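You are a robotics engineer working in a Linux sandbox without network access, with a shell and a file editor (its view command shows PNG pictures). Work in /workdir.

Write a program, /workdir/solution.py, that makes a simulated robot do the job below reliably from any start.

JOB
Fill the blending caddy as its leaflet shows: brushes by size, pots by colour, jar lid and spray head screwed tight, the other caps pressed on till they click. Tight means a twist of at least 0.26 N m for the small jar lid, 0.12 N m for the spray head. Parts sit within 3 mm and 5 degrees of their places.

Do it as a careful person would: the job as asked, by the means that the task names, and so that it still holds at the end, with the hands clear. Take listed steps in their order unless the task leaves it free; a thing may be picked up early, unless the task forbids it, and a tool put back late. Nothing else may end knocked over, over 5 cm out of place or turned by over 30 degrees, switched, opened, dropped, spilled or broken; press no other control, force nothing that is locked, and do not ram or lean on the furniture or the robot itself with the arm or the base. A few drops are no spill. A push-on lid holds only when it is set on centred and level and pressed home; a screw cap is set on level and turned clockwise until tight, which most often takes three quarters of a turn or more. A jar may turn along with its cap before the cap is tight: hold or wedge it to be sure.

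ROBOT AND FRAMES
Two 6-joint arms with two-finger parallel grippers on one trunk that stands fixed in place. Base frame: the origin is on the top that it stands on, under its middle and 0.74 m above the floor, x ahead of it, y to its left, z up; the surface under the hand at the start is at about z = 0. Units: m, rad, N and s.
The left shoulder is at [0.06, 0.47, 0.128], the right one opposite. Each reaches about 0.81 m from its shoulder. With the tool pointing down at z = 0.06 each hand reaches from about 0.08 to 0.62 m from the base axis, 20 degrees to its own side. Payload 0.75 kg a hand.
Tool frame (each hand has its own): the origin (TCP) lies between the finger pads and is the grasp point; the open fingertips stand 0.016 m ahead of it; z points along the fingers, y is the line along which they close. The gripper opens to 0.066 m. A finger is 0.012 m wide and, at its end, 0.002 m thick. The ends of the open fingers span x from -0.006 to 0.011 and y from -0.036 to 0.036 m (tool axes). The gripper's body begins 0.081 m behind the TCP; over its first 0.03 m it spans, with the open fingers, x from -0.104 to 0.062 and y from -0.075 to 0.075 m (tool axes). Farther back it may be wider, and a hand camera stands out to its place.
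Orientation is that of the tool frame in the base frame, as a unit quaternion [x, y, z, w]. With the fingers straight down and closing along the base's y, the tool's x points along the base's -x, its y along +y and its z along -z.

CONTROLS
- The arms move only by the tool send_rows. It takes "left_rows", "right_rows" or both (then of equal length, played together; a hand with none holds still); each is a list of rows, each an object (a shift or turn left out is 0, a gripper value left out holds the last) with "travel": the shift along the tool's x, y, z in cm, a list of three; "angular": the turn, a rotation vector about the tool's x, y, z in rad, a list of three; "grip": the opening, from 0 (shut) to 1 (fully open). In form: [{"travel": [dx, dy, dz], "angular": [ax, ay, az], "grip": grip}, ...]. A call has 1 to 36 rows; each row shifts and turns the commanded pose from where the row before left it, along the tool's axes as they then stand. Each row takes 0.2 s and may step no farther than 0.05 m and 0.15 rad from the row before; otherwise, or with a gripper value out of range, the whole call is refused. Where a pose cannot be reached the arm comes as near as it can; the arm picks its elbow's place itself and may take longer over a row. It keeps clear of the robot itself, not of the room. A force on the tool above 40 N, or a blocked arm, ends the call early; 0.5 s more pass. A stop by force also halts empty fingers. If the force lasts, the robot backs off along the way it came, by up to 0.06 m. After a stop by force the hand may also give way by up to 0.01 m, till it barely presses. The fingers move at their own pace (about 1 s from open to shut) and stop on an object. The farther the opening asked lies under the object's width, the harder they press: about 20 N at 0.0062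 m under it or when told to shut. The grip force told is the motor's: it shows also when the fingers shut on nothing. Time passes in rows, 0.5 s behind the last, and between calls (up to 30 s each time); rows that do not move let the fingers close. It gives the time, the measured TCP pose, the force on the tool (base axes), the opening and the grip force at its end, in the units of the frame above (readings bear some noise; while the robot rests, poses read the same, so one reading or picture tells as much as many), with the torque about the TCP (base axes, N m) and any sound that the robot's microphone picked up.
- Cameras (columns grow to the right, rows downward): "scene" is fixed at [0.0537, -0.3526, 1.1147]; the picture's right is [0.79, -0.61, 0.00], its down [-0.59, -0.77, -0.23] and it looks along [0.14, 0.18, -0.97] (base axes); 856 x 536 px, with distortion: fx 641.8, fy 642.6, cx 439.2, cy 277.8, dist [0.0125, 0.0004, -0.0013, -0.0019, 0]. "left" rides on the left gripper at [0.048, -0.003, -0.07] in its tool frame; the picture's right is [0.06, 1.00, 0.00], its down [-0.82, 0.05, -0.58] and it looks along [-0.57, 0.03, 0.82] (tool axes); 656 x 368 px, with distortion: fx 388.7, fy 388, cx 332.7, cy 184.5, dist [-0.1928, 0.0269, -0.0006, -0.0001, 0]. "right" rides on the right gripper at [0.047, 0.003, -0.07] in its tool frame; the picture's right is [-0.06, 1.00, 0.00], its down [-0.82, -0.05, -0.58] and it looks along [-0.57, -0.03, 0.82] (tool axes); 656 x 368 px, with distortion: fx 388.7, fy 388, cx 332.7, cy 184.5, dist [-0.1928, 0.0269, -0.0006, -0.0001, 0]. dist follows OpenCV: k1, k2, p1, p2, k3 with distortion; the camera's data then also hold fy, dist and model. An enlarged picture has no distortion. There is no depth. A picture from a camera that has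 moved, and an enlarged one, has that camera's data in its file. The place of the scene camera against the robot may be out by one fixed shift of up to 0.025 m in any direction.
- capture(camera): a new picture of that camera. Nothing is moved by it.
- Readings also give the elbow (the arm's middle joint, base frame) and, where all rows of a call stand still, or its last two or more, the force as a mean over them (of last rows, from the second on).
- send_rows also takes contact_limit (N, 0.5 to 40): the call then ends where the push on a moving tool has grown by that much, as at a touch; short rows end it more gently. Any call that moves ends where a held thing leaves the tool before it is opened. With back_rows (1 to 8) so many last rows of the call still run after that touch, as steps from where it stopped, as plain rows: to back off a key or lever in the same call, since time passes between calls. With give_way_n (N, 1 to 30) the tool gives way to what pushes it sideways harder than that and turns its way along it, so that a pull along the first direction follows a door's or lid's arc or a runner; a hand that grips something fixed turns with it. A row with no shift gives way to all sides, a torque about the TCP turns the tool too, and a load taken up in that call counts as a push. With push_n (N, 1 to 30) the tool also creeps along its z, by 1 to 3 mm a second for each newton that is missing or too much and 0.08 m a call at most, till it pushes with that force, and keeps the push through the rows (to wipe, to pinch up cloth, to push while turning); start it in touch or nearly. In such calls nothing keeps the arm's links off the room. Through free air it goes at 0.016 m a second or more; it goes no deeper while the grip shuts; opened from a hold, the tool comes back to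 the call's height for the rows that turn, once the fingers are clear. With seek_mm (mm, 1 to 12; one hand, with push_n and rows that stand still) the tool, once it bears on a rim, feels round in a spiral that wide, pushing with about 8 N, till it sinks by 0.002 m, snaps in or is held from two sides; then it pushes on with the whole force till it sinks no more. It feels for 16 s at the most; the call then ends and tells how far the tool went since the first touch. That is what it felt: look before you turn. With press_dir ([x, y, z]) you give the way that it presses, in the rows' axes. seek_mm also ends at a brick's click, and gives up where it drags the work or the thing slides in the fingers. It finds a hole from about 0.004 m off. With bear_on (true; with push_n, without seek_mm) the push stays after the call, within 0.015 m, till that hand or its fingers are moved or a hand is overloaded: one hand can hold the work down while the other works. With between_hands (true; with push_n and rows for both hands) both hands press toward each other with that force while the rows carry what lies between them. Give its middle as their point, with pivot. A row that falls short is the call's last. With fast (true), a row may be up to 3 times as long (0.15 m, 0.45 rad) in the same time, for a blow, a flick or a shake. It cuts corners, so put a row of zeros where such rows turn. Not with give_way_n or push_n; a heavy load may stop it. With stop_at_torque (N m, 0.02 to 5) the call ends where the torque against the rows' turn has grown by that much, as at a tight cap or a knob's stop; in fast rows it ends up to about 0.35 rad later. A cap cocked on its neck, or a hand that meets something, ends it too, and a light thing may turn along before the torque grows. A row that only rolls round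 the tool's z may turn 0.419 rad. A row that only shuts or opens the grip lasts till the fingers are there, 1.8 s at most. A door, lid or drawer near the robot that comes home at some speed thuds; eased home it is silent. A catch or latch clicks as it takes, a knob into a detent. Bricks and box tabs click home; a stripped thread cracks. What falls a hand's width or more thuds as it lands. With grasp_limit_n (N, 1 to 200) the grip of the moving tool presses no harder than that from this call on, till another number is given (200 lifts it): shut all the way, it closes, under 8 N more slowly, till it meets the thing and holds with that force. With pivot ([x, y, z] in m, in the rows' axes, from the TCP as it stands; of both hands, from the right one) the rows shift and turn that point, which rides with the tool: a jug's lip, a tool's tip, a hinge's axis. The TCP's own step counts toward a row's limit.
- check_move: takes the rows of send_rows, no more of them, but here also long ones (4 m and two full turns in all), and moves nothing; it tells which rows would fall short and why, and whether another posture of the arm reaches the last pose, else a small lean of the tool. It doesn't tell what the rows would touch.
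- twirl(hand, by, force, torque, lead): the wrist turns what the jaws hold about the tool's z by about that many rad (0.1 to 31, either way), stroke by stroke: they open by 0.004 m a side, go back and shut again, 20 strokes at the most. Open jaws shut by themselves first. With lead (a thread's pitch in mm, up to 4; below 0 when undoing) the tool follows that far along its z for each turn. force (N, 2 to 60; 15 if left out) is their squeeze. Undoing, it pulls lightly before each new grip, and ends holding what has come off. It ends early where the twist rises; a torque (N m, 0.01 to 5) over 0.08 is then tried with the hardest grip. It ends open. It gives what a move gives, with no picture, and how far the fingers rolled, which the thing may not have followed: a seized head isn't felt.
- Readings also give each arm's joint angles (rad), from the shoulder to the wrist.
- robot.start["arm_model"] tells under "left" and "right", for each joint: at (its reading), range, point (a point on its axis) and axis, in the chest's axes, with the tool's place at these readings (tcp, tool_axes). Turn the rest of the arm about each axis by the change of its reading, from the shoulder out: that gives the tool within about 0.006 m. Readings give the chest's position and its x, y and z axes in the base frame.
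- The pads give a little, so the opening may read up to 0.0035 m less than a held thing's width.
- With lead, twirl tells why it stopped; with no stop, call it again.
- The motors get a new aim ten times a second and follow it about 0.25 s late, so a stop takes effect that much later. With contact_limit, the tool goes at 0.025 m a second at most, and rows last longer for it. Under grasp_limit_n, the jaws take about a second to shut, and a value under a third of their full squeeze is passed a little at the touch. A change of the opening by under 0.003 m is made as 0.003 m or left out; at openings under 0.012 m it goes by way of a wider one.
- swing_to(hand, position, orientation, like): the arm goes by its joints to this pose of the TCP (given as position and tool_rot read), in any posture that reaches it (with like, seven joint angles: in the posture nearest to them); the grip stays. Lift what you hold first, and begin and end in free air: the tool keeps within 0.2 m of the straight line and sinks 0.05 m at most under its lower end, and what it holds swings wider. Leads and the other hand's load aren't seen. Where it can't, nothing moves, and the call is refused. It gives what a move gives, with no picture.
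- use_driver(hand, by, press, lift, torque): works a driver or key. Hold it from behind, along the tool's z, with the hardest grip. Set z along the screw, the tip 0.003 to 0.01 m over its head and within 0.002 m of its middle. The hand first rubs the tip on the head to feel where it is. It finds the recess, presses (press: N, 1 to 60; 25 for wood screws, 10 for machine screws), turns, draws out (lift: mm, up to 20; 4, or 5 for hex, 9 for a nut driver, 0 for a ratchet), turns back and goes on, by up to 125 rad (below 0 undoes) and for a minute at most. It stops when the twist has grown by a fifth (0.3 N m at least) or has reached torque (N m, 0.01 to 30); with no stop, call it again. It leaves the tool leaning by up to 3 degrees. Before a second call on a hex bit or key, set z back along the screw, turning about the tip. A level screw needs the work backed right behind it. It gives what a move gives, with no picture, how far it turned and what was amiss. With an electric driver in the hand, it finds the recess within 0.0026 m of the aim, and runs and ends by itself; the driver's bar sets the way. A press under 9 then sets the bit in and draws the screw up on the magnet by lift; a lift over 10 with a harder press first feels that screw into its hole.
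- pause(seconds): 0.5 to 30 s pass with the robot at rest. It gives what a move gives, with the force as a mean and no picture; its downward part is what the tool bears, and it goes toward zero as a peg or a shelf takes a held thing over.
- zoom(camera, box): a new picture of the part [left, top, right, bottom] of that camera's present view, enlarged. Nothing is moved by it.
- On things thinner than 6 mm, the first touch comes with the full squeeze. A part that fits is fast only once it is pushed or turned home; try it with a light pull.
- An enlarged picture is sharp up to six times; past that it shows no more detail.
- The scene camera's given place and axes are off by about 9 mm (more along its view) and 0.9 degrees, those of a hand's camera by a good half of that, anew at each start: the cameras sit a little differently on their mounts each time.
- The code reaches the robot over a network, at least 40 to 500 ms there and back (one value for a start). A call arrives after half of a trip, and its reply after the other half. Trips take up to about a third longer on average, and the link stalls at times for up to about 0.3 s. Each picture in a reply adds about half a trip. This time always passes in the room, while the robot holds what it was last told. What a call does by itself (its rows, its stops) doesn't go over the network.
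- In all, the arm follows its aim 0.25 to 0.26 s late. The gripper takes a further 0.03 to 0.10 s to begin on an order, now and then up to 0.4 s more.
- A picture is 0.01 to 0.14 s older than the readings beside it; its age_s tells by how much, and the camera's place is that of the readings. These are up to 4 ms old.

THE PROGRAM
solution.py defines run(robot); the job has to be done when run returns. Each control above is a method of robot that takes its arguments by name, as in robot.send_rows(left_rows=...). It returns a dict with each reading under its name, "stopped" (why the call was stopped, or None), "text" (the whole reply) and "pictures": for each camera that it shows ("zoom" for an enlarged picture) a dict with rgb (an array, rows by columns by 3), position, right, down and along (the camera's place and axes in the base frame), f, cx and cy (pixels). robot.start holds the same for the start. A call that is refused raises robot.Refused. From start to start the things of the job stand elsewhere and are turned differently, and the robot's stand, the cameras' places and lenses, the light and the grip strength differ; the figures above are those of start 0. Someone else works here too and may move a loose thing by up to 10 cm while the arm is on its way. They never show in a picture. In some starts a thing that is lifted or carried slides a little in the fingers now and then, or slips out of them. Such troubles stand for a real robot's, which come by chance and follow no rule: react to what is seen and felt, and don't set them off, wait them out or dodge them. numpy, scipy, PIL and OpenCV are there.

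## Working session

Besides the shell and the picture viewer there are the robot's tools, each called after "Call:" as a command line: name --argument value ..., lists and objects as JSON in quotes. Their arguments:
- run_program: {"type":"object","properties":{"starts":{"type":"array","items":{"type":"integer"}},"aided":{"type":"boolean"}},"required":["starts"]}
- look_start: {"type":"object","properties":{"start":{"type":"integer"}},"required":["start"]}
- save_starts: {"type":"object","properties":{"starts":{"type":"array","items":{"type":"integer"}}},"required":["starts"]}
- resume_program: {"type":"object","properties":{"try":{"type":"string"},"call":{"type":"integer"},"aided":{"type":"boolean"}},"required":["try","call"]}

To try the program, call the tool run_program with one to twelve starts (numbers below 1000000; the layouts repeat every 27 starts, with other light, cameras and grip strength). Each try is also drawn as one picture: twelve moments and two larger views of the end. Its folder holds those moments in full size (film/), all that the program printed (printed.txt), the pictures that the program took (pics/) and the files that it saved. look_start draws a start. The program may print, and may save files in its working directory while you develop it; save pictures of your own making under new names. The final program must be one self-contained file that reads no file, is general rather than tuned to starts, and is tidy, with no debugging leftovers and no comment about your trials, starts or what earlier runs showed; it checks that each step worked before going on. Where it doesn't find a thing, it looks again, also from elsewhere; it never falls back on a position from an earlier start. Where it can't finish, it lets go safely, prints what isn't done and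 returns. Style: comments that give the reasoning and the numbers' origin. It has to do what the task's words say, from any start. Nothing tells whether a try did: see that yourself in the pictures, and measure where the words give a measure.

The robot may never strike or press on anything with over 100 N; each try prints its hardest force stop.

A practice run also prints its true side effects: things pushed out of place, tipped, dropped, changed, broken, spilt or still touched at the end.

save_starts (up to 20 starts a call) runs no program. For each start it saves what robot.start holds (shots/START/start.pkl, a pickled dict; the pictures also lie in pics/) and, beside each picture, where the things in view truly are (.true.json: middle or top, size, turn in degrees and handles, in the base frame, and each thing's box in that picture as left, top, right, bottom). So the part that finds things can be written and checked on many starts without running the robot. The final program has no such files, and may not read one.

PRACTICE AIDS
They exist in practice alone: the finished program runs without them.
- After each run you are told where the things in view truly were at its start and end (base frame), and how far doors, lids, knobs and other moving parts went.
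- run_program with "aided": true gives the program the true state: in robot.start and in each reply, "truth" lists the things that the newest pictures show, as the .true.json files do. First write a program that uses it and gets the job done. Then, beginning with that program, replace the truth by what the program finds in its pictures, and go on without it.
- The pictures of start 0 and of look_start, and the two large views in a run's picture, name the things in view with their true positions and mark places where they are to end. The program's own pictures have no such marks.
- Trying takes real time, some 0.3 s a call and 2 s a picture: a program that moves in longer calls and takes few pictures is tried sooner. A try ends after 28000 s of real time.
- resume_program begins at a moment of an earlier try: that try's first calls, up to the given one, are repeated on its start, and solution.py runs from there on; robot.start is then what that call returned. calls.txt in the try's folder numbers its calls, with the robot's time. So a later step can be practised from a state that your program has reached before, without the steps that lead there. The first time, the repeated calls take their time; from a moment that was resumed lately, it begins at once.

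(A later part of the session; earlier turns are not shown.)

```bash
cd /workdir; cat src/80_hands.py
```

```text
# ------------------------------------------------------------------------------------------------
# Choosing how to hold a part and where to put it meanwhile
# ------------------------------------------------------------------------------------------------

BACK_OFF = 55 * MM          # from here the hand camera shows a part whole, between the open fingers
LIFT = 35 * MM              # how far a part is raised over what it stood on or in, before it travels
GAPS = 7 * MM, 4 * MM, 2.5 * MM    # between each open finger and the part: as a rule, and in tight places
EASY = 4                    # the merit of an access with some 5 mm of room, well within reach


class Hold:
    """How an arm holds a part: the tool's pose in the part's frame (while planning, a stack of
    them), the width between the pads, and how far the fingers open for it."""

    def __init__(self, arm, pose, width, gap, cost=0):
        self.arm, self.pose, self.width, self.gap, self.cost = arm, pose, width, gap, cost
        self.opening = min(width + 2 * gap, FULL_OPENING)

    def at(self, pose):
        return Hold(self.arm, pose, self.width, self.gap)


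class Move:
    """A hold that suits both ends of a part's way, with the merit of each and the arm's ease at the goal."""

    def __init__(self, hold, take, leave, ease):
        self.hold, self.take, self.leave, self.ease = hold, take, leave, ease


def with_stroke(merit):
    """The merit of each spin for a screw cap, which needs room to be turned from there."""
    stroke = sum(np.cumprod([np.roll(merit > 0, way * step, -1) for step in (1, 2, 3, 4)], 0).sum(0) for way in (-1, 1))
    return np.where((merit > 0) & (stroke > 1), merit + 0.4 * stroke, -9)


class Planner(Workplace):

    def seat_of(self, part):
        return self.caddy @ part.seat

    def over_seat(self, part, pose):
        return length((pose - self.seat_of(part))[:2, 3]) < 4 * MM and pose[2, 2] > 0.99

    def lift_for(self, part, pose):
        """How far straight up a part has to go from a pose: out of its seat, or out of the block."""
        return LIFT + (part.gates[0] if self.over_seat(part, pose) else -part.shape.bottom * max(pose[2, 2], 0))

    def later(self, part):
        """Where the parts before this one will be when its turn has come."""
        earlier = itertools.takewhile(lambda other: other is not part, self.parts.values())
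        return {other: self.seat_of(other) for other in earlier if not other.seated}

    def access(self, part, hold, pose):
        """How good it is to take or leave a part at a pose (under 0: impossible), for each of its
        spins, and the postures there: backed off along the fingers, at the part, and raised."""
        arm, lift = hold.arm, self.lift_for(part, pose)
        tools = pose @ turn(2, part.shape.spins) @ hold.pose[..., None, :, :]
        stations = np.stack([tools @ shift(-BACK_OFF * Z), tools @ shift(-BACK_OFF / 2 * Z), tools,
                             shift(lift / 2 * Z) @ tools, shift(lift * Z) @ tools], -3)
        angles = arm.angles_for(stations)
        angles[~(abs(np.diff(angles, axis=-2)).max((-2, -1)) < 0.45)] = np.nan
        with self.imagined(parked=self.other(arm)):
            space = Space(arm, self.obstacles(arm, part), hold.opening)
        room = space.room(angles[..., 2, :], floor=False)
        room[room > MM] = space.room(angles[room > MM], floor=False).min(-1)
        lean = np.arccos(np.clip(-tools[..., 2, 2], -1, 1))
        off_centre = length(spot(hold.pose, PAD)[..., None, :2])
        merit = (2 + np.minimum(room / 0.012, 1) + np.minimum(room / 0.004, 1) + arm.ease(angles).min(-1)
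                 - 0.5 * lean ** 2 - off_centre / 0.08 - hold.cost)
        return np.where(room > MM, merit, -9), angles[..., ::2, :]

    def takes(self, part, seating=False):
        """The holds in which a part can be taken from where it is, each with its access. Only a
        shape's first kind of hold is firm enough for seating it."""
        found = []
        for arm, (kind, (poses, width)) in itertools.product(self.arms, enumerate(part.shape.holds[:1 if seating else None])):
            for rank, gap in enumerate(GAPS):
                hold = Hold(arm, poses, width, gap, 0.6 * (kind > 0) + 0.4 * rank)
                merit, angles = self.access(part, hold, part.pose)
                usable = merit.max(1) > 0
                if usable.any():
                    hold.pose = poses[usable]
                    found.append((hold, merit[usable], angles[usable]))
                if merit.max() > EASY:
                    break
        return found

    def best_take(self, part):
        return max([merit.max() for _, merit, _ in self.takes(part)], default=0)

    def plan(self, part, takes, goal):
        """The best move of a part to a goal in one of these holds, or None."""
        ranked = []
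        for hold, take, here in takes:
            arm = hold.arm
            leave, there = self.access(part, hold, goal)
            worth = with_stroke(leave) if part.vessel and self.over_seat(part, goal) else leave
            # A hold is worth more if the camera sees the part's lower end in it, and looks down.
            arm.lens.pose = arm.mount
            rows = arm.lens.pixels(spot(inverse(hold.pose), part.shape.bottom * Z))[0][:, 1]
            sight = 1.5 * (abs(rows / arm.lens.size[1] - 0.5) < 0.45) - 0.5 * (hold.pose @ arm.mount)[:, 2, 2]
            merit = (take[:, :, None] + worth[:, None] + sight[:, None, None] - 0.3 * span(here[:, :, None, 0], arm.angles)
                     - 0.8 * span(here[:, :, None, 2], there[:, None, :, 2]))
            merit = np.where((take[:, :, None] > 0) & (worth[:, None] > 0), merit, 0)
            for which, first, second in zip(*np.unravel_index(np.argsort(-merit, None)[:3], merit.shape)):
                if merit[which, first, second] > 0:
                    move = Move(hold.at(turn(2, part.shape.spins[first]) @ hold.pose[which]), take[which, first],
                                leave[which, second], arm.ease(there[which, second, 1]))
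                    ranked.append((merit[which, first, second], move, here[which, first, 2], there[which, second, 2]))
        for _, move, start, end in sorted(ranked, key=lambda one: -one[0])[:4]:
            arm = move.hold.arm
            with self.imagined(parked=self.other(arm)), contextlib.suppress(Trouble):
                self.laden_space(part, move.hold, inverse(move.hold.pose), part.pose).route(start, end)
                return move
        return None

    def stopovers(self, part, near):
        """The poses at free places on the table, the most promising place first: within easy reach
        of the right arm, which the caddy is nearer to, and of the arm that is near."""
        with self.imagined(self.later(part)):
            solids = self.furniture() + self.things(part)
        solids += self.things(part)
        places = grid(np.arange(0.04, 0.56, 0.01), np.arange(-0.5, 0.2, 0.01), [0])
        free = np.min([solid.distance(places + 0.01 * Z) for solid in solids]
                      + [cKDTree(self.clutter).query(places[:, :2])[0] - 0.01], 0) - part.shape.radius
        tall = np.min([solid.distance(places + 0.15 * Z) for solid in solids], 0)
        right, other = (length(places - arm.shoulder[:3, 3]) for arm in (self.right, near))
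        merit = (np.minimum(free, 0.05) + 0.3 * np.minimum(tall, 0.16) - 0.2 * np.maximum(right - 0.5, 0)
                 - 0.2 * np.maximum(other - 0.52, 0) - np.maximum(0.27 - right, 0))
        merit[free < 0.012 - 0.7 * part.shape.bottom] = -9
        for _ in range(10):
            best = merit.argmax()
            if merit[best] > -9:
                merit[length(places - places[best]) < 0.04] = -9
                yield shift(places[best]) @ part.shape.rests

    def plan_relay(self, part):
        """A move to a pose from which a part can be taken to its seat when its turn has come, and that pose."""
        takes, found = self.takes(part), []
        if not takes:
            raise Trouble(f'neither hand can get at the {part.name}')
        near = max(takes, key=lambda take: take[1].max())[0].arm
        # A brush's stopover is its own socket, in which it is then turned.
        places = [self.seat_of(part) @ yaws(15, 180)[1:]] if isinstance(part.shape, Brush) else self.stopovers(part, near)
        for count, stops in enumerate(places):
            for stop in stops:
                move = self.plan(part, takes, stop)
                if move is None:
                    continue
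                with self.imagined({**self.later(part), part: stop}):
                    onward = self.plan(part, self.takes(part, True), self.seat_of(part))
                if onward is not None:
                    lacking = np.maximum([min(EASY, move.take) - move.leave, EASY - onward.take, 0.5 - onward.ease], 0).sum()
                    found.append((lacking, move, stop))
                    if not lacking:
                        return move, stop
            if found and count >= 2:
                break
        if not found:
            raise Trouble(f'there is no way to bring the {part.name} within reach')
        return min(found, key=lambda one: one[0])[1:]


# ------------------------------------------------------------------------------------------------
# Taking a part and putting it down
# ------------------------------------------------------------------------------------------------

RESTING = 3.3 * MM      # a hand that lags this far behind its command presses with some 5 N
DEEPEST = -9 * MM       # lower than this under its goal, the fingers would meet what the part should


def pinched(grasp, hold):
    """The fingers push a part to their middle and square to them; it can only slide and swing."""
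    slip = untwist(shift(-PAD) @ grasp @ hold @ shift(PAD)) * [0, 1, 0, 1, 0, 1]
    return shift(PAD) @ twist(slip) @ shift(-PAD) @ inverse(hold)


class Hands(Planner):

    def sight_part(self, view, part):
        """Measure a part afresh. It rests on something, so its height and tilt are nearly known."""
        shape = part.shape
        frame, spread = resting_freedom(shape, part.pose)
        slides = np.arange(-12, 13, 1.5) * MM
        yaws = [0] if part.pose[2, 2] > 0.99 and shape is not BRIDGE else slides[::2] / shape.reach
        fit = fit_around([view], shape, part.pose, frame, grid([0], [0], yaws, slides, slides, [0]), spread,
                         self.blockers(part))
        if merit_of(fit, [view], part) < 0.2:
            part.lost = True
            raise Trouble(f'the {part.name} is not where it was')
        return fit.pose

    def take(self, part, hold):
        """Look at a part from close by, and shut the fingers on it."""
        arm = hold.arm
        if len(part.shape.spins) > 2:
            # A round part has no front, so its y may as well be the line that the fingers close along.
            spin = turn(2, heading(hold.pose[:3, 1]) - np.pi / 2)
            part.pose, hold = part.pose @ spin, hold.at(inverse(spin) @ hold.pose)
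        self.park(self.other(arm))
        self.go(arm, arm.angles_for(part.pose @ hold.pose @ shift(-BACK_OFF * Z)), hold.opening)
        part.pose, arm.hold = self.sight_part(self.picture(arm), part), hold
        tool = part.pose @ hold.pose
        arm.follow(arm.line(tool @ shift(-0.03 * Z), tool @ shift(-9 * MM * Z)), speed=0.7)
        for back in (6, 3, 0, 0, 0):
            arm.guide(tool @ shift(-back * MM * Z))
            if not back and length((arm.tool - tool)[:3, 3]) < 1.3 * MM:
                break
        arm.grip(0)
        if not arm.holds_its_width():
            raise Trouble(f'the fingers closed to {arm.opening / MM:.0f} mm on the {part.name}')
        arm.held, arm.grasp = part, pinched(inverse(arm.tool) @ part.pose, hold.pose)
        arm.first_grasp, arm.origin, part.pose = arm.grasp, part.pose, None
        return arm

    def lift(self, arm):
        arm.follow(arm.line(shift(self.lift_for(arm.held, arm.tool @ arm.grasp) * Z) @ arm.tool), speed=0.6)

    def sight_held(self, arm, view):
        """Measure how a part sits in the fingers. It may have slid or swung, but not toward a finger."""
        shape = arm.held.shape
        if shape is OVERCAP:
            shape = Squeezed(shape, min((arm.opening + 0.5 * MM) / arm.hold.width, 1))
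        slides = np.arange(-9, 10, 1.5) * MM
        fit = fit_around([view], shape, view.tool @ arm.first_grasp, view.tool @ shift(PAD),
                         grid([0], np.arange(-24, 25, 2) * DEG, [0], slides, [0], slides),
                         np.r_[np.minimum([0.015, 0.025, 0.015], MM / arm.held.shape.reach), MM, 0.4 * MM, MM])
        arm.grasp = inverse(view.tool) @ fit.pose

    def sight_caddy(self, arm, view):
        """The caddy as seen from where the hand is, which also takes out what calibration left.
        A picture that shows little of it is good for this place only."""
        fit = Fit([view], CADDY, self.caddy, [1e-4, 1e-4, 0.004, 1.2 * MM, 1.2 * MM, 0.4 * MM], (6, 4, 3, 2),
                  blockers=self.blockers() + [solid.corners for solid in arm.cargo()], frame=shift(view.tool[:3, 3] * [1, 1, 0]))
        if fit.count > 35:
            self.move_caddy(fit.pose)
        return fit.pose if fit.count > 15 else self.caddy

    def tool_for(self, arm, goal):
        """The tool pose, nearest to the present one, at which the held part is at the goal."""
        shape, now = arm.held.shape, arm.tool @ arm.grasp
        if len(shape.spins) > 2:
            goal = shift(goal[:3, 3] - now[:3, 3]) @ about(now[:3, 3], swing(now[:3, 2], goal[:3, 2])) @ now
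        else:
            goals = goal @ turn(2, shape.spins)
            goal = goals[np.argmax(goals[:, :3, 0] @ now[:3, 0])]
        return goal @ inverse(arm.grasp)

    def carry(self, arm, goal):
        """Bring the held part over its goal."""
        merit, angles = self.access(arm.held, arm.hold.at(inverse(arm.grasp)), goal)
        if merit.max() < 0:
            merit, angles = self.access(arm.held, arm.hold, goal)
        if merit.max() < 0:
            raise Trouble(f'the {arm.held.name} cannot be put down as it is held')
        worth = np.maximum(merit, with_stroke(merit)) if arm.held.vessel else merit
        self.go(arm, angles[np.argmax(np.where(merit > 0, worth - 0.8 * span(angles[:, 2], arm.angles), -99)), 2])

    def descend(self, arm, tool, touch):
        """Lower the held part in short steps till it rests on something, which it may from the height
        touch on. It tells how high over its goal it has stayed; at DEEPEST it has met nothing."""
        start = min(arm.tool[2, 3] - tool[2, 3], touch + 8 * MM)
        way = arm.line(shift(start * Z) @ tool)
        if span(way[0], way[-1]) > 6 * MM:
            arm.follow(way, speed=0.5, free=False)
        for height in np.arange(start - 2 * MM, DEEPEST - RESTING, -2 * MM):
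            lag = arm.guide(shift(height * Z) @ tool, touching=height < touch)
            if height < touch and lag > RESTING:
                arm.guide(shift((height + lag) * Z) @ tool, touching=True)
                return height + lag
        return DEEPEST

    def back_off(self, arm):
        """Open the fingers and draw them back, as far as there is room."""
        arm.grip(arm.hold.opening)
        arm.hold = None
        tools = arm.tool @ shift(-np.linspace(0, BACK_OFF, 12)[:, None] * Z)
        room = self.space(arm).room(arm.angles_for(tools), floor=False)
        count = np.cumprod(room > np.clip(room[0], -0.02, 0) - 3 * MM).sum()
        if count > 1:
            arm.follow(arm.line(tools[count - 1]), speed=0.7)

    def release(self, arm, pose):
        arm.held.pose, arm.held = pose, None
        self.back_off(arm)

    def put_down(self, arm, stop):
        self.carry(arm, stop)
        self.sight_held(arm, self.picture(arm))
        self.descend(arm, self.tool_for(arm, stop), 4 * MM)
        self.release(arm, stop)

    def set_aside(self, arm):
        """Put the held part on the table, or failing that, back where it came from."""
        part, hold = arm.held, arm.hold.at(inverse(arm.grasp))
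        stops = itertools.chain.from_iterable(self.stopovers(part, arm))
        self.put_down(arm, next((stop for stop in stops if self.access(part, hold, stop)[0].max() > 0), arm.origin))

    def relay(self, part, move, stop):
        arm = self.take(part, move.hold)
        self.lift(arm)
        self.put_down(arm, stop)

    def fetch(self, part):
        """Take a part in a hold that it can be seated in, by way of a stopover if need be. With the
        arm nearly stretched, its aim scatters too much for the caddy's holes."""
        move = self.plan(part, self.takes(part, True), self.seat_of(part))
        if move is None or move.ease < 0.5 and len(part.shape.rests):
            try:
                relay = self.plan_relay(part)
            except Trouble:
                if move is None:
                    raise
            else:
                self.relay(part, *relay)
                move = self.plan(part, self.takes(part, True), self.seat_of(part))
        if move is None:
            raise Trouble(f'the {part.name} cannot be brought to its place')
        return self.take(part, move.hold)
```

```bash
cd /workdir; cat src/90_job.py
```

```text
# ------------------------------------------------------------------------------------------------
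# Seating parts, pressing caps on and screwing them tight
# ------------------------------------------------------------------------------------------------

# Where to try next, around the aim, if a part has landed on a rim. Holes are 1 mm wider than parts.
NUDGES = np.vstack([0 * Z, 0 * Z, 1.3 * MM * circle(5)[[0, 2, 4, 1, 3]], 2.6 * MM * circle(7)[[0, 3, 6, 2, 5, 1, 4]]])
FOOT_HOLD = 4 * MM * Z     # the TCP on a vessel's axis when the fingertips reach 20 mm up from its foot
ROLL = 130 * DEG           # one stroke of the wrist


class Unscrewed(Trouble):
    """A cap has come up without its vessel."""


def downward(force):
    return np.r_[-force * Z, 0, 0, 0]


def clicked(arm):
    return 'snap' in arm.heard or 'click' in arm.heard


class Fitter(Hands):

    def aim(self, arm, seat):
        """One picture shows the held part and the caddy. It gives the tool pose for a seat in it."""
        view = self.picture(arm)
        self.sight_held(arm, view)
        return self.tool_for(arm, self.sight_caddy(arm, view) @ seat)

    def press(self, arm, tool):
        """Push a cap down, harder and harder, till it clicks. That takes 8 to 12 N if it is centred."""
        for force in (8, 13, 18):
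            if not clicked(arm):
                arm.guide(shift((arm.tool - tool)[2, 3] * Z) @ tool, touching=True, load=downward(force))
        arm.guide(shift((arm.tool - tool)[2, 3] * Z) @ tool, touching=True)
        arm.held.snaps = not clicked(arm)

    def settle(self, arm, tool, touch):
        """Lower the held part till it rests, and tell whether it is in."""
        part = arm.held
        height = self.descend(arm, tool, touch)
        if part.snaps and height < part.gates[-1] + 3 * MM:
            self.press(arm, tool)
            return not part.snaps
        return DEEPEST < height < part.rest

    def insert(self, arm, seat):
        """Lower the held part through its gates. If it lands on a rim, raise it, look again and aim a little aside."""
        part, arm.heard = arm.held, ''
        slender = isinstance(part.shape, Brush)
        for nudge in NUDGES[:7 if slender else None]:
            tool = shift(nudge) @ self.aim(arm, seat)
            # A brush's length is seen less exactly.
            if self.settle(arm, tool, part.gates[0] + (5 if slender else 1) * MM):
                return
            if not slender and 0 < (arm.tool - tool)[2, 3] < part.gates[-1] + 3 * MM:
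                # Feeling round for the way in overshoots about as far as it had to go.
                arm.seek()
                tool = shift((arm.tool - tool)[:3, 3] * [0.5, 0.5, 0]) @ tool
                if self.settle(arm, tool, (arm.tool - tool)[2, 3]):
                    return
            arm.follow(arm.line(shift((part.gates[0] + LIFT) * Z) @ tool), speed=0.5)
        raise Trouble(f'the {part.name} does not go in')

    def put_down(self, arm, stop):
        if not self.over_seat(arm.held, stop):
            return super().put_down(arm, stop)
        seat = inverse(self.caddy) @ stop
        self.carry(arm, stop)
        self.insert(arm, seat)
        self.release(arm, self.caddy @ seat)

    def run_down(self, arm):
        """Turn a cap clockwise on a vessel in its well, pressing lightly, stroke by stroke."""
        cap, base = arm.held, arm.tool
        centre, middle = (base @ arm.grasp)[:3, 3], 24
        turns = np.arange(-middle, middle + 1) * 5 * DEG
        angles = arm.angles_for(about(centre, turn(2, turns)) @ base)
        opening = arm.hold.width + 10 * MM
        free = Space(arm, self.obstacles(arm, self.parts[cap.vessel]), opening).room(angles) > 4 * MM
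        smooth = abs(np.diff(angles, axis=0)).max(1) < 0.3
        first = middle + int(np.cumprod(free[middle + 1:] & smooth[middle:]).sum())
        last = middle - int(np.cumprod(free[middle - 1::-1] & smooth[middle - 1::-1]).sum())
        if first - last < 4:
            raise Trouble(f'there is no room to turn the {cap.name}')
        at, turned, sunk = middle, 0, 0
        thread = max(centre[2] - self.seat_of(cap)[2, 3], 0)    # if the hand sinks more, it has slid down the cap

        def poses(indices):
            return shift(sunk * Z) @ about(centre, turn(2, turns[indices])) @ base

        # By 330 degrees the thread has surely taken, and the vessel begins to turn along.
        while turned < 330 * DEG:
            if at > last:
                arm.follow(arm.line(*poses(np.arange(at, last - 1, -1))), speed=0.5, free=False, load=downward(7))
                turned, sunk = turned + turns[at] - turns[last], max((arm.tool - base)[2, 3], -thread)
                arm.guide(poses(last), touching=True)
            at = first if turned < 330 * DEG else middle
            arm.grip(opening)
            arm.follow(arm.line(*poses(np.arange(last, at + 1))))
            arm.guide(poses(at))
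            arm.guide(poses(at))
            arm.grip(0)
            if not arm.holds_its_width():
                raise Trouble(f'the fingers lost the {cap.name}')

    @contextlib.contextmanager
    def joined(self, arm):
        """Take the held cap and its vessel for one part. If the other hand then finds no vessel
        under the cap, the thread has not taken, and they are two again."""
        cap, hold, grasp, origin = arm.held, arm.hold, arm.grasp, arm.origin
        if not cap.vessel:
            yield
            return
        vessel, apart, lower = self.parts[cap.vessel], dict(vars(cap)), shift(-CAPPED[cap.shape].height * Z)
        cap.join(vessel)
        arm.hold, arm.origin, vessel.pose = hold.at(inverse(lower) @ hold.pose), vessel.pose, None
        arm.first_grasp = arm.grasp = grasp @ lower
        try:
            yield
        except Unscrewed:
            vars(cap).update(apart)
            arm.hold, arm.first_grasp, arm.grasp, arm.origin = hold, grasp, grasp, origin
            vessel.pose, vessel.lost, vessel.seated = self.seat_of(vessel), True, False
            raise

    def meeting(self, arm, helper):
        """Postures in which one hand holds a vessel about level and the other is ready to take its foot."""
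        side = np.sign(helper.shoulder[1, 3])
        x, y, z, yaw, tilt, spin = grid([0.3, 0.36, 0.42], [-0.04, 0.04], [0.26, 0.33], [-20, 0, 20],
                                        [80, 90, 100], np.arange(12) * 30).T
        vessels = shift(np.c_[x, y, z]) @ turn(2, yaw * DEG) @ turn(0, side * tilt * DEG) @ turn(2, spin * DEG)
        holding = arm.angles_for(vessels @ inverse(arm.grasp))
        # The helper's wrist rolls round the vessel's axis, so any roll will do to begin with.
        ready = solve_angles(inverse(helper.base) @ vessels @ shift(FOOT_HOLD - BACK_OFF * Z))
        ready[:, 5] = -ROLL / 2
        with self.imagined(parked=helper):
            room = self.space(arm).room(holding)
        with self.imagined(parked=arm):
            stroke = ready[:, None] + np.linspace(0, ROLL, 5)[:, None] * np.eye(6)[5]
            room = np.minimum(room, self.space(helper, FULL_OPENING).room(stroke).min(1))
        merit = np.where(room > 0.015, arm.ease(holding) + helper.ease(ready) + np.minimum(ready[:, 4], 0.8)
                         - 0.5 * span(holding, arm.angles), -9)
        best = merit.argmax()
        if merit[best] == -9:
            raise Trouble('there is no room for the hands to meet')
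        return holding[best], ready[best]

    def sight_foot(self, helper, vessel, pose):
        """The two arms disagree by up to 5 mm, so the helper looks for itself."""
        fit = Fit([self.picture(helper)], vessel.shape, pose, [0.004, 0.004, 1e-4, 3 * MM, 3 * MM, 2 * MM],
                  (25, 14, 9, 5, 3, 2))
        return fit.pose if fit.share > 0.4 else pose

    def centre_on_foot(self, helper, pose):
        """Put the open fingers round the foot of a vessel, along its axis."""
        now = helper.tool
        tool = shift(spot(pose, FOOT_HOLD) - now[:3, 3]) @ about(now[:3, 3], swing(now[:3, 2], pose[:3, 2])) @ now
        tool = tool @ shift(-MM * X)    # a little toward the middle of the pads
        if length((tool - now)[:3, 3]) > 0.02:
            helper.follow(helper.line(tool @ shift(-0.03 * Z), tool @ shift(-6 * MM * Z)), speed=0.7)
            helper.guide(tool @ shift(-3 * MM * Z))
        helper.guide(tool)
        helper.guide(tool)

    def twist_tight(self, arm, helper):
        """Roll the held vessel against its cap in steps. It tells the greatest lasting twist.

        The moment read includes the wrist's friction, which is measured with open fingers first.
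        A running thread bumps every 30 degrees, so only a twist that lasts that long counts.
        """
        vessel, lasting = arm.held, [0]
        pose = self.sight_foot(helper, vessel, arm.tool @ arm.grasp)
        helper.hold = Hold(helper, None, vessel.shape.foot, FULL_OPENING)
        self.centre_on_foot(helper, pose)
        for _ in range(6):
            pose = self.sight_foot(helper, vessel, pose)
            self.centre_on_foot(helper, pose)
            friction = np.mean([helper.roll(0.06) for _ in range(3)][1:])
            helper.grip(0)
            if not helper.holds_its_width():
                raise (Unscrewed if helper.opening < 6 * MM else Trouble)(f'the {helper.name} hand found no foot to hold')
            twists, done = [0, 0], False
            while helper.readings[5] < ROLL / 2 and not done:
                twists.append(helper.roll(0.13) - friction)
                lasting.append(max(np.median(twists[-4:]), min(twists[-2:]) - 0.05))
                # From about 0.15 N m over the twist asked, the cap rolls out of the other hand.
                done = lasting[-1] > vessel.tight + 0.09 or np.sum(np.array(lasting) > vessel.tight + 0.04) > 5
            helper.roll(-0.03)
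            if done:
                break
            helper.grip(FULL_OPENING)
            helper.roll(-ROLL / 2 - helper.readings[5])
        self.back_off(helper)
        return max(lasting)

    def tighten(self, arm):
        """A vessel turns along in its well long before its cap is tight. So it is lifted out by
        the cap, the other hand takes its foot and twists it tight, and it is put back."""
        helper, vessel = self.other(arm), arm.held
        arm.follow(arm.line(shift((CADDY.TOP - CADDY.FLOOR + LIFT) * Z) @ arm.tool), speed=0.5)
        with self.joined(arm):
            self.sight_held(arm, self.picture(arm))
            holding, ready = self.meeting(arm, helper)
            self.go(arm, holding)
            self.go(helper, ready, FULL_OPENING)
            # The twist read is up to a fifth too high.
            if self.twist_tight(arm, helper) < 1.2 * vessel.tight:
                raise Trouble(f'the {vessel.name} does not get tight')
        vessel.tight = 0
        self.park(helper)
        self.carry(arm, self.seat_of(vessel))
        self.insert(arm, vessel.seat)


# ------------------------------------------------------------------------------------------------
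# The job
# ------------------------------------------------------------------------------------------------

ATTEMPTS = 6


class Job(Fitter):

    def is_home(self, part):
        """Whether a part is done with and in its seat, as near as a picture tells (about 2 mm)."""
        off = inverse(self.seat_of(part)) @ part.pose
        facing = np.cos(heading(off[:3, 0]) - part.shape.spins).max()
        return (not part.tight and not part.snaps and length(off[:3, 3]) < 6 * MM
                and min(off[2, 2], facing) > np.cos(8 * DEG))

    def sight_seated(self, arm, part):
        """Look whether a part has stayed in its seat as the fingers left it."""
        view = self.picture(arm)
        fit = Fit([view], part.shape, part.pose, [0.02, 0.02, 0.05, 2 * MM, 2 * MM, MM], (10, 6, 3, 2),
                  blockers=self.blockers(part))
        part.pose = fit.pose
        if merit_of(fit, [view], part) < 0.2 or not self.is_home(part):
            part.lost = True
            raise Trouble(f'the {part.name} is not seen in its seat')

    def install(self, part):
        if not self.is_home(part):
            arm = self.fetch(part)
            # What is taken in its seat isn't pulled out: a cap may be half fast, and a brush only needs turning.
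            if not self.over_seat(part, arm.origin):
                self.lift(arm)
                self.carry(arm, self.seat_of(part))
            self.insert(arm, part.seat)
            if part.vessel:
                self.run_down(arm)
            if part.tight:
                self.tighten(arm)
            self.release(arm, self.seat_of(part))
            self.sight_seated(arm, part)
        part.seated = True

    def stage(self, part):
        """The brushes will stand 0.2 m high. What they would cut off is moved out beforehand."""
        with self.imagined(self.later(part)):
            late = self.best_take(part)
        if len(part.shape.rests) and late < EASY and self.best_take(part) > late + 0.3:
            self.relay(part, *self.plan_relay(part))

    def recover(self):
        """After trouble, find out what the hands hold, and free them."""
        for arm in self.arms:
            if arm.hold is not None:
                arm.take_hold()
            if arm.held is not None and not arm.holds_its_width():
                part, pose = arm.held, arm.tool @ arm.grasp
                part.pose = pose if self.over_seat(part, pose) else shift(pose[:3, 3] * [1, 1, 0]) @ part.shape.attitudes[0]
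                part.lost, arm.held = True, None
            if arm.held is None and arm.hold is not None:
                self.back_off(arm)
        for arm in self.arms:
            if arm.held is not None:
                with contextlib.suppress(Trouble):
                    self.lift(arm)
                self.park(self.other(arm))
                self.set_aside(arm)

    def attempt(self, step, part):
        """Try a step with a part, and tell whether it went without trouble."""
        try:
            if part.lost:
                self.search(part)
            step(part)
            return True
        except (Trouble, self.robot.Refused) as trouble:
            print(f'Trouble: {trouble}.')
            self.free_hands()
            return False

    def free_hands(self):
        for _ in range(ATTEMPTS):
            try:
                return self.recover()
            except (Trouble, self.robot.Refused) as trouble:
                print(f'Trouble: {trouble}.')
        raise Trouble('the hands cannot be freed')

    def to_do(self):
        return [part for part in self.parts.values() if not part.seated]

    def prepare(self):
        self.calibrate()
        self.take_stock()
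        for part in self.parts.values():
            if part.lost:
                self.search(part)

    def fill(self):
        for part in self.to_do():
            any(self.attempt(self.stage, part) for _ in range(3))
        attempts = collections.Counter()
        while self.to_do():
            part = self.to_do()[0]
            if attempts[part] == ATTEMPTS:
                raise Trouble(f'{ATTEMPTS} attempts with the {part.name} have failed')
            attempts[part] += 1
            self.attempt(self.install, part)

    def withdraw(self):
        """Leave both hands clear."""
        for arm in self.arms:
            with contextlib.suppress(Trouble, self.robot.Refused):
                self.park(arm)


def run(robot):
    job = Job(robot)
    try:
        job.prepare()
        job.fill()
    except (Trouble, robot.Refused) as trouble:
        print(f'Giving up: {trouble}.')
    job.withdraw()
    missing = [part.name for part in job.to_do()]
    print('Not done: ' + ', '.join(missing) + '.' if missing else 'The caddy is filled.')
```

```bash
cd /workdir; cat src/65_relief.py src/70_cell.py
```

```text
class Relief:
    """What some pictures agree on, level by level over a piece of the table.

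    Redrawn on the level that it lies on, an edge falls at the same place in all pictures, and on
    any other level it is smeared out. So a shape is where its edges meet edges on their own levels.
    """

    STEP, LEVEL, MARGIN = 2.5 * MM, 6 * MM, 60    # the margin, in cells, holds half the longest part
    DIRECTIONS = 8
    ONE = 4000    # pictures are kept as whole numbers, to save memory

    def __init__(self, views, low, high):
        self.views, self.plan = views, Plan(low, high, self.STEP)
        self.levels, self.sheets = {}, []
        for view in views:
            # Out to 50 degrees from plumb, in cells fine enough for the dip tube.
            reach = 1.2 * view.eye[2]
            fine = Plan(view.eye[:2] - reach, view.eye[:2] + reach, self.STEP / 2)
            image, seen = fine.redraw(view, 0)
            cosine, sine, seen = edge_directions(image, seen, 0.6)
            weight = np.maximum(1 - (length(fine.cells - view.eye[:2]) / reach) ** 2, 0) * 0.3 / view.eye[2]
            sheet = cv2.GaussianBlur((np.dstack([cosine, sine, seen]) * weight[..., None]).astype(np.float32), (0, 0), 1)
            j, i, columns, rows = cv2.boundingRect(np.uint8(sheet[..., 2] > 0))
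            if rows:
                self.sheets.append((view.eye, fine.cells[i, j].copy(), np.int16(sheet[i:i + rows, j:j + columns] * self.ONE)))

    def fused(self, height):
        """The edge directions that the pictures agree on at a height."""
        total = np.zeros(self.plan.shape + (3,), np.float32)
        for eye, low, sheet in self.sheets:
            # From one level to another, a picture only grows or shrinks about the camera's foot.
            scale = eye[2] / (eye[2] - height)
            corner = (eye[:2] + scale * (self.plan.low - eye[:2]) - low) / (self.STEP / 2)
            warp = np.c_[np.eye(2) * scale * 2, corner[::-1]]
            total += cv2.warpAffine(sheet, warp, self.plan.shape[::-1], flags=cv2.INTER_LINEAR | cv2.WARP_INVERSE_MAP)
        return total[..., :2] / (total[..., 2:] + 0.3 * self.ONE)

    def level(self, index):
        """For each direction, how much of an edge runs that way in each cell, in hundredths."""
        if index not in self.levels:
            angles = 2 * np.pi * np.arange(self.DIRECTIONS) / self.DIRECTIONS
            ways = -np.stack([np.cos(angles), np.sin(angles)]).astype(np.float32)
            layers = np.moveaxis(np.int16(np.rint(self.fused(index * self.LEVEL) @ ways * 100)), 2, 0)
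            self.levels[index] = np.pad(layers, [(0, 0), (self.MARGIN,) * 2, (self.MARGIN,) * 2])
        return self.levels[index]

    def votes(self, shape, attitude, window):
        """For each cell of a window (first column and row, and how many), how well the edges of a
        shape match if it is there."""
        edges = shape.edges(spot(inverse(attitude), Z))
        points, along = moved(attitude, edges.points), edges.along @ attitude[:3, :3].T
        level = np.flatnonzero(abs(along[:, 2]) < 0.6)
        level = level[np.linspace(0, len(level) - 1, min(len(level), 70)).astype(int)]
        cells = np.rint(points[level] / [self.STEP, self.STEP, self.LEVEL]).astype(int)
        cells[:, :2] += np.array(window[1::-1]) + self.MARGIN
        ways = np.rint(heading(along[level]) / np.pi * self.DIRECTIONS).astype(int) % self.DIRECTIONS
        total = np.zeros(window[:1:-1], np.int16)
        for (i, j, index), way in zip(cells, ways):
            total += self.level(index)[way, i:i + total.shape[0], j:j + total.shape[1]]
        return total / np.float32(100 * len(level))

    def guesses(self, shape, attitudes, allowed, count):
        """The best matching poses of a shape in the allowed cells, with their votes."""
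        if not allowed.any():
            return []
        j, i, columns, rows = window = cv2.boundingRect(np.uint8(allowed))
        best, which = np.zeros((rows, columns), np.float32), np.zeros((rows, columns), int)
        for index, attitude in enumerate(attitudes):
            votes = self.votes(shape, attitude, window)
            which[votes > best] = index
            best = np.maximum(best, votes)
        best *= allowed[i:i + rows, j:j + columns] & (best == cv2.dilate(best, np.ones((9, 9), np.uint8)))
        return [(best[a, b], shift([*self.plan.cells[i + a, j + b], 0]) @ attitudes[which[a, b]])
                for a, b in zip(*np.unravel_index(np.argsort(-best, None)[:count], best.shape)) if best[a, b] > 0]

    def beside(self, solids, height, margin=3 * MM):
        """The cells that lie outside some solids at a height."""
        cells = np.dstack([self.plan.cells, np.full(self.plan.shape, height)])
        return np.all([solid.distance(cells) > margin for solid in solids], 0)

    def wall(self, beyond):
        """The y of the wall's foot: the clearest long edge beyond some y, or that y if there is none."""
        ahead = self.level(0)[0, self.MARGIN:-self.MARGIN, self.MARGIN:-self.MARGIN].mean(0)
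        ys = self.plan.cells[0, :, 1]
        return ys[np.argmax(ahead * (ys < beyond))] if np.any(ahead[ys < beyond] > 14) else beyond

    def clutter(self, known):
        """Points on the outlines of low things other than the known ones. Stains are shorter than 20 mm."""
        edges = np.max([length(self.fused(index * self.LEVEL)) for index in range(3)], 0) > 0.3
        edges &= self.beside(known, 5 * MM, 12 * MM)
        _, labels, boxes, _ = cv2.connectedComponentsWithStats(np.uint8(edges))
        return self.plan.cells[edges & (boxes[:, 2:4].max(1) * self.STEP > 0.019)[labels]]


def corners_of(shape, pose):
    return moved(pose, np.vstack([solid.corners for solid in shape.bulk]))


def best_views(views, shape, pose, count):
    """The pictures that show the most of a shape, and from nearest."""
    corners = corners_of(shape, pose)
    shown = np.array([np.mean(view.shows(view.pixels(corners)[0])) for view in views])
    worth = shown ** 2 / length(np.array([view.eye for view in views]) - corners.mean(0))
    return [views[index] for index in np.argsort(-worth)[:count] if shown[index] > 0.4]


def resting_freedom(shape, pose):
    """The frame and the spread for fitting a thing that rests on something."""
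    tilt = 0.002 if pose[2, 2] > 0.99 else 0.02
    return shift(spot(pose, (shape.bottom + shape.top) / 2 * Z)), [tilt, tilt, 1.5 * MM / shape.reach, 3 * MM, 3 * MM, 1.2 * MM]


def patch_colours(views, patch, poses):
    """For each pose, the colours that pictures show on a patch, and how well they show it."""
    points, facing = moved(poses, patch[0]), patch[1] @ np.swapaxes(poses[..., :3, :3], -1, -2)
    colours, shown = [], []
    for view in views:
        pixels = view.pixels(points)[0]
        colours.append(np.log(sample(view.rgb, pixels) / view.arm.white + 0.03))
        shown.append(view.shows(pixels) * np.clip(np.sum(unit(view.eye - points) * facing, -1) / 0.3 - 0.4, 0, 1))
    return np.concatenate(colours, -2), np.concatenate(shown, -1)


def likeness(views, part, poses):
    """From 1 down to 0, how well the colours suit a part at each pose. Hue varies far less than brightness."""
    total = 1
    for patch, colour in zip(part.shape.patches, part.colours):
        colours, shown = patch_colours(views, patch, poses)
        off = colours - colour
        suits = 1 / (1 + (off.mean(-1) / 0.6) ** 2 + (off.std(-1) / (0.06 + 0.25 * colour.std())) ** 2)
        total = total * (np.sum(suits * shown, -1) + 1) / (np.sum(shown, -1) + 2)
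    return total


def merit_of(fit, views, part):
    """The share of a part's edges that are there, times the likeness of its colours. It is 0.3 to
    0.9 for the part itself, and as a rule under 0.25 for anything but another of the parts."""
    return fit.share * likeness(views, part, fit.pose) ** (1 / len(part.colours))


def matches(views, part, guesses, blockers):
    """Fit a part where votes and colours speak most for it. It gives the poses with their merit."""
    shape, tried, found = part.shape, [], []
    for votes, pose in guesses:
        near = best_views(views, shape, pose, 12)
        if near:
            suits = likeness(near, part, pose @ shape.doubles)
            tried.append((votes * suits.max(), pose @ shape.doubles[suits.argmax()], near))
    for _, pose, near in sorted(tried, key=lambda one: -one[0])[:3]:
        frame, spread = resting_freedom(shape, pose)
        fit = Fit(near[:4], shape, pose, spread, (7, 4, 3, 2), blockers=blockers, frame=frame)
        found.append((merit_of(fit, near, part), part, fit.pose))
    return found


def overlap(solids, others):
    """Whether the middle of one of some solids lies in one of the others, or the other way round."""
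    return any(a.distance(b.pose[:3, 3]) < 0 or b.distance(a.pose[:3, 3]) < 0 for a in solids for b in others)


def find_leaflet(views, low, high):
    """The pose of a leaflet that faces the robot, with its middle between two y. None if not seen."""
    foot = grid([0.53], np.linspace(low - 0.2, high + 0.2, 15), [0])
    views = sorted(views, key=lambda view: -view.shows(view.pixels(foot)[0]).sum())[:8]
    poses = shift(grid(np.arange(0.44, 0.6, 4 * MM), np.arange(low, high, 4 * MM), [4 * MM])) @ turn(1, LEAFLET.LEAN)
    pose = poses[sum(score_poses(view, LEAFLET.outline, poses, 3) for view in views).argmax()]
    fit = Fit(views, LEAFLET, pose, [0.004, 0.01, 0.01, 4 * MM, 4 * MM, 2 * MM], (7, 4, 3, 2))
    return fit.pose if fit.share > 0.45 and fit.count > 25 else None


# ------------------------------------------------------------------------------------------------
# The workplace: both arms, what is known about the table, and ways to look at it
# ------------------------------------------------------------------------------------------------

DOWN = turn(1, np.pi)    # fingers down, closing along y, the camera on the side of the shoulder


class Workplace:
    def __init__(self, robot):
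        self.robot = robot
        self.left, self.right = self.arms = Arm(robot, 'left'), Arm(robot, 'right')
        self.caddy = None
        self.wall = -0.615      # y of the wall on the right, at its nearest until it has been seen
        # The two leaflets, as near as they may stand until they have been seen.
        self.leaflets = list(shift([[0.46, -0.26, 0], [0.46, -0.6, 0], [0.52, 0.46, 0]]) @ turn(1, LEAFLET.LEAN))
        self.parts = leaflet_parts()
        self.block = Part('block', BLOCK)
        self.stocked = False    # whether the arms are calibrated and the things on the table found
        self.clutter = None     # points on whatever else lies on the table
        self.views = []         # the survey pictures
        self.sightings = []
        self.random = np.random.default_rng(0)

    def other(self, arm):
        return self.left if arm is self.right else self.right

    def furniture(self):
        """The fixed things in the arms' way. The towel rail belongs to the wall; the rest to the robot."""
        world = np.eye(4)
        solids = [box(world, [-1, -1.5, -1], [1.5, self.wall, 1]), box(world, [0.7, -1.5, -1], [1.5, 1.5, 1]),
                  rod([0.005, self.wall + 0.07, 0.366], [-0.5, self.wall + 0.07, 0.366], 0.01),
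                  rod([0, 0, 0], [0, 0, 0.06], 0.05), rod([0, 0, 0.03], [-0.15, 0, 0.55], 0.025),
                  rod([-0.11, 0, 0.56], [-0.11, 0, 0.78], 0.09)]
        for arm in self.arms:
            solids += [box(arm.shoulder, [-0.2, -0.11, -0.128], [0, 0.11, -0.06]),
                       Solid(arm.shoulder @ shift(-0.094 * Z), [0.11, 0.11, 0.034], True),
                       Solid(arm.shoulder, [0.07, 0.07, 0.05], True)]
        return solids + [solid.at(pose) for pose in self.leaflets for solid in LEAFLET.bulk]

    def things(self, *without):
        """The caddy and the parts that stand or lie somewhere."""
        solids = [solid.at(self.caddy) for solid in CADDY.bulk] if CADDY not in without else []
        return solids + [solid for part in (self.block, *self.parts.values()) if part not in without for solid in part.solids()]

    def obstacles(self, arm, *without):
        solids = self.furniture() + arm_solids(self.other(arm))
        if not self.stocked:
            # Until the parts are found, the whole table counts as covered up to the tallest of them.
            return solids + [box(np.eye(4), [-0.1, -0.8, 0], [0.7, 0.8, 0.115])]
        return solids + self.things(*without)

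    def blockers(self, *without):
        """What may hide something in a picture. The caddy is too low for that."""
        return [solid.corners for solid in self.things(CADDY, *without)]

    def laden_space(self, part, hold, grasp, pose):
        """The room for an arm with a part in its hand. What is open at the top has to stay upright."""
        cargo = np.vstack([solid.at(grasp).balls() for solid in part.shape.bulk])
        upright = part.shape in (POT, JAR, BOTTLE, CUP, BRIDGE) and pose[2, 2] > 0.9
        return Space(hold.arm, self.obstacles(hold.arm, part), hold.width, cargo, grasp[:3, 2] if upright else None)

    def space(self, arm, opening=0):
        """The room for an arm as it is, or with its fingers opened farther."""
        if arm.held is None:
            return Space(arm, self.obstacles(arm), max(arm.opening, opening))
        return self.laden_space(arm.held, arm.hold, arm.grasp, arm.tool @ arm.grasp)

    def move_caddy(self, pose):
        for part in self.parts.values():
            if part.seated and part.pose is not None:
                part.pose = pose @ inverse(self.caddy) @ part.pose
        self.caddy = pose

    @contextlib.contextmanager
    def imagined(self, poses=(), parked=None):
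        """For planning: some parts elsewhere, or an arm out of the way."""
        poses = dict(poses)
        before = {part: part.pose for part in poses}, parked and parked.readings
        for part, pose in poses.items():
            part.pose = pose
        if parked:
            parked.readings = self.parking(parked) - parked.offsets
        try:
            yield
        finally:
            for part, pose in before[0].items():
                part.pose = pose
            if parked:
                parked.readings = before[1]

    def go(self, arm, angles, opening=None):
        """Take an arm through free air to a posture."""
        margin = 0.012 if self.stocked else 0.025
        arm.follow(*self.space(arm, opening or 0).route(arm.angles, angles, margin), opening=opening)

    def parking(self, arm):
        """Out of the other arm's way, in front of its own shoulder."""
        return arm.angles_for(shift([0.34, 0.48 if arm is self.left else -0.46, 0.34]) @ DOWN)

    def park(self, arm):
        if span(arm.angles, self.parking(arm)) > 0.05:
            self.go(arm, self.parking(arm))

    def picture(self, arm):
        return View(self.robot.capture(camera=arm.name)['pictures'][arm.name], arm)

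    def viewpoints(self, arm, targets, distances, tilts):
        """Random free postures that aim the arm's camera at one of some points, from within a range
        of distances and of tilts from plumb (deg)."""
        distance, tilt, side, roll = self.random.uniform([distances[0], tilts[0], 0, 0],
                                                         [distances[1], tilts[1], 360, 360], (4000, 4)).T
        cameras = (shift(self.random.choice(targets, len(side))) @ turn(2, side * DEG) @ turn(1, np.pi - tilt * DEG)
                   @ turn(2, roll * DEG) @ shift(-distance[:, None] * Z))
        angles = arm.angles_for(cameras @ inverse(arm.mount))
        with self.imagined(parked=self.other(arm)):
            free = self.space(arm, FULL_OPENING).room(angles) > 0.028
        return angles[free & (arm.ease(angles) > 0.3) & (cameras[:, 0, 3] > 0)]

    def tour(self, arm, postures):
        """Pictures from these postures, the nearest first. Open fingers hide the least."""
        postures = list(postures)
        if postures:
            self.park(self.other(arm))
        while postures:
            try:
                self.go(arm, postures.pop(np.argmin(span(np.array(postures), arm.angles))), FULL_OPENING)
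            except Trouble as trouble:
                print(f'A picture is left out: {trouble}.')
            else:
                yield self.picture(arm)

    def look_over(self, places, count, distances):
        """Pictures that together show these places as often and as closely as so many can."""
        pools = [self.viewpoints(arm, places, distances, (0, 45)) for arm in self.arms]
        worth = []
        for arm, pool in zip(self.arms, pools):
            cameras = arm.tool_at(pool) @ arm.mount
            arm.lens.pose = np.eye(4)
            rays = cameras[:, None, :3, 3] - places
            shown = arm.lens.shows(arm.lens.pixels(moved(inverse(cameras), places))[0])
            worth.append(shown * np.minimum(distances[0] * rays[..., 2] / length(rays) ** 2, 0.8))
        postures, worth, need, chosen = np.vstack(pools), np.vstack(worth), np.ones(len(places)), []
        for _ in range(min(count, len(postures))):
            chosen.append(np.argmax(worth @ need))
            need *= 1 - 0.8 * worth[chosen[-1]]
            worth[span(postures, postures[chosen[-1]]) < 0.06] = 0
        chosen = np.array(chosen, int)
        tours = {self.left: chosen[chosen < len(pools[0])], self.right: chosen[chosen >= len(pools[0])]}
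        return [view for arm, indices in tours.items() for view in self.tour(arm, postures[indices])]

    def survey(self):
        """Pictures of the whole table from above, leaving out where the arms and the leaflet stand."""
        places = grid(*(np.arange(low + 0.04, high, 0.04) for low, high in zip(*TABLE)), [0])
        x, y, _ = places.T
        return self.look_over(places[((x > 0.16) | (abs(y) < 0.36)) & ((x < 0.56) | (y > -0.3))], 24, (0.3, 0.42))

    def calibrate(self):
        """Look at the caddy from many postures of each arm, and work out how the readings are off."""
        self.views = self.survey()
        for arm in self.arms:
            arm.white = table_colour([view for view in self.views if view.arm is arm])
        guesses = sorted(((*search_caddy(view), view) for view in self.views), key=lambda guess: -guess[0])
        for _, self.caddy, view in guesses:
            if self.note(view, 0.036):
                break
        else:
            raise Trouble('the caddy is not in sight')
        others = [other for other in self.views if other is not view]
        for arm, count in ((self.right, 11), (self.left, 7)):
            pool = self.viewpoints(arm, self.caddy[None, :3, 3], (0.21, 0.3), (0, 48))
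            # Postures as unlike each other as can be.
            chosen = [pool[np.argmin(span(pool, arm.angles))]]
            while len(chosen) < count:
                apart = length((pool[:, None] - np.array(chosen)) * [2, 1.5, 1.5, 1, 1.5, 0.5]).min(1)
                chosen.append(pool[apart.argmax()])
            for view in self.tour(arm, chosen):
                self.views.append(view)
                self.note(view, 0.144 if sum(one.arm is arm for one in self.sightings) < 3 else 0.048)
        for view in others:
            view.place()
            self.note(view, 0.024)
        for view in self.views:
            view.place()

    def note(self, view, slack):
        """Add a picture to the calibration if it shows the caddy, with the camera's aim off by up to slack."""
        fit = sight_caddy(view, self.caddy, slack)
        if fit is not None:
            self.sightings.append(Sighting(view, fit))
            self.caddy = adjust(self.arms, self.sightings, self.caddy)
        return fit is not None

    def identify(self, relief, parts, bar=0.25):
        """Give some parts the poses at which they match best; no two share a place. It tells which were found."""
        caddy, others = CADDY.bulk[0].at(self.caddy), self.furniture() + self.things(CADDY, *parts)
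        off_caddy = relief.beside([caddy], 5 * MM)
        floors = [(0, off_caddy & relief.beside(others, 5 * MM), 16),
                  (CADDY.TOP, ~off_caddy & relief.beside(others, CADDY.TOP + 5 * MM), 4)]
        guesses = {shape: [guess for height, allowed, count in floors
                           for guess in relief.guesses(shape, shift(height * Z) @ shape.attitudes, allowed, count)]
                   for shape in {part.shape for part in parts}}
        if SPRAY_HEAD in guesses and self.block.pose is not None:
            guesses[SPRAY_HEAD].append((1, self.block.pose @ shift(BLOCK.top * Z)))
        candidates, found = [], []
        for part in parts:
            unmoved = [] if part.pose is None else [(1, part.pose)]
            candidates += matches(relief.views, part, guesses[part.shape] + unmoved, self.blockers(*parts))
        for merit, part, pose in sorted(candidates, key=lambda match: -match[0]):
            if merit > bar and part not in found:
                solids = [solid.at(pose) for solid in part.shape.bulk]
                if not any(overlap(solids, other.solids()) for other in found):
                    part.pose, part.lost = pose, False
                    found.append(part)
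        return found

    def take_stock(self):
        """Find the leaflets and all parts in the survey pictures."""
        right, left = find_leaflet(self.views, -0.6, -0.27), find_leaflet(self.views, 0.43, 0.6)
        # The left one is out of the survey's sight if it stands farther left than 0.57 m.
        self.leaflets = (self.leaflets[:2] if right is None else [right]) + [
            shift([0.52, 0.57, 0]) @ turn(1, LEAFLET.LEAN) if left is None else left]
        relief, nearest, self.wall = Relief(self.views, *TABLE), self.wall, TABLE[0][1]
        self.identify(relief, [self.block])
        self.identify(relief, list(self.parts.values()))
        # The brushes' rack stands by the wall, the last one's middle at least 0.035 m from it.
        self.wall = relief.wall(min([nearest] + [spot(part.pose, 0.11 * Z)[1] - 0.035 for part in self.parts.values()
                                                 if isinstance(part.shape, Brush) and not part.lost]))
        self.clutter = relief.clutter(self.things())
        self.stocked = True
        self.find_mouth()

    def search(self, part):
        """Look for a part round where it was last, and then all over the table. Its neighbours
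        are looked for too: they may have been moved, and must not be mistaken for it."""
        loose = [other for other in self.parts.values() if other is part or not other.seated]
        if part.pose is not None:
            centre = part.pose[:3, 3] * [1, 1, 0] + part.shape.top / 2 * part.pose[:3, 2] * [1, 1, 0]
            places = centre + grid(*[np.linspace(-0.11, 0.11, 7)] * 2, [0])
            relief = Relief(self.look_over(places, 8, (0.25, 0.38)), centre[:2] - 0.16, centre[:2] + 0.16)
            near = [other for other in loose if other.pose is not None and abs(other.pose[:2, 3] - centre[:2]).max() < 0.2]
            self.identify(relief, near, 0.3)
        if part.lost:
            self.identify(Relief(self.survey(), *TABLE), loose)
        self.find_mouth()
        if part.lost:
            raise Trouble(f'the {part.name} is nowhere to be seen')

    def find_mouth(self):
        """A lying overcap looks the same both ways round from above; seen along it, its mouth is dark."""
        part = self.parts['overcap']
        if part.lost or part.seated:
            return
        middle, axis = spot(part.pose, part.shape.top / 2 * Z), part.pose[:3, 2]
        choices = []
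        for arm in self.arms:
            pool = self.viewpoints(arm, middle[None], (0.15, 0.3), (25, 55))
            eyes = (arm.tool_at(pool) @ arm.mount)[:, :3, 3]
            rays = middle + np.linspace(0.1, 1, 20)[:, None, None] * (eyes - middle)
            clear = np.all([solid.distance(rays) > 0.01 for solid in self.things(part)], (0, 1))
            worth = abs(unit(eyes - middle) @ axis) + clear - 0.2 * span(pool, arm.angles)
            choices += [(worth.max(), arm, pool[worth.argmax()])] if len(pool) else []
        views = [view for _, arm, posture in sorted(choices, key=lambda one: -one[0])[:1] for view in self.tour(arm, [posture])]
        if views:
            poses = part.pose @ part.shape.doubles
            part.pose = poses[likeness(views, part, poses).argmax()]
```

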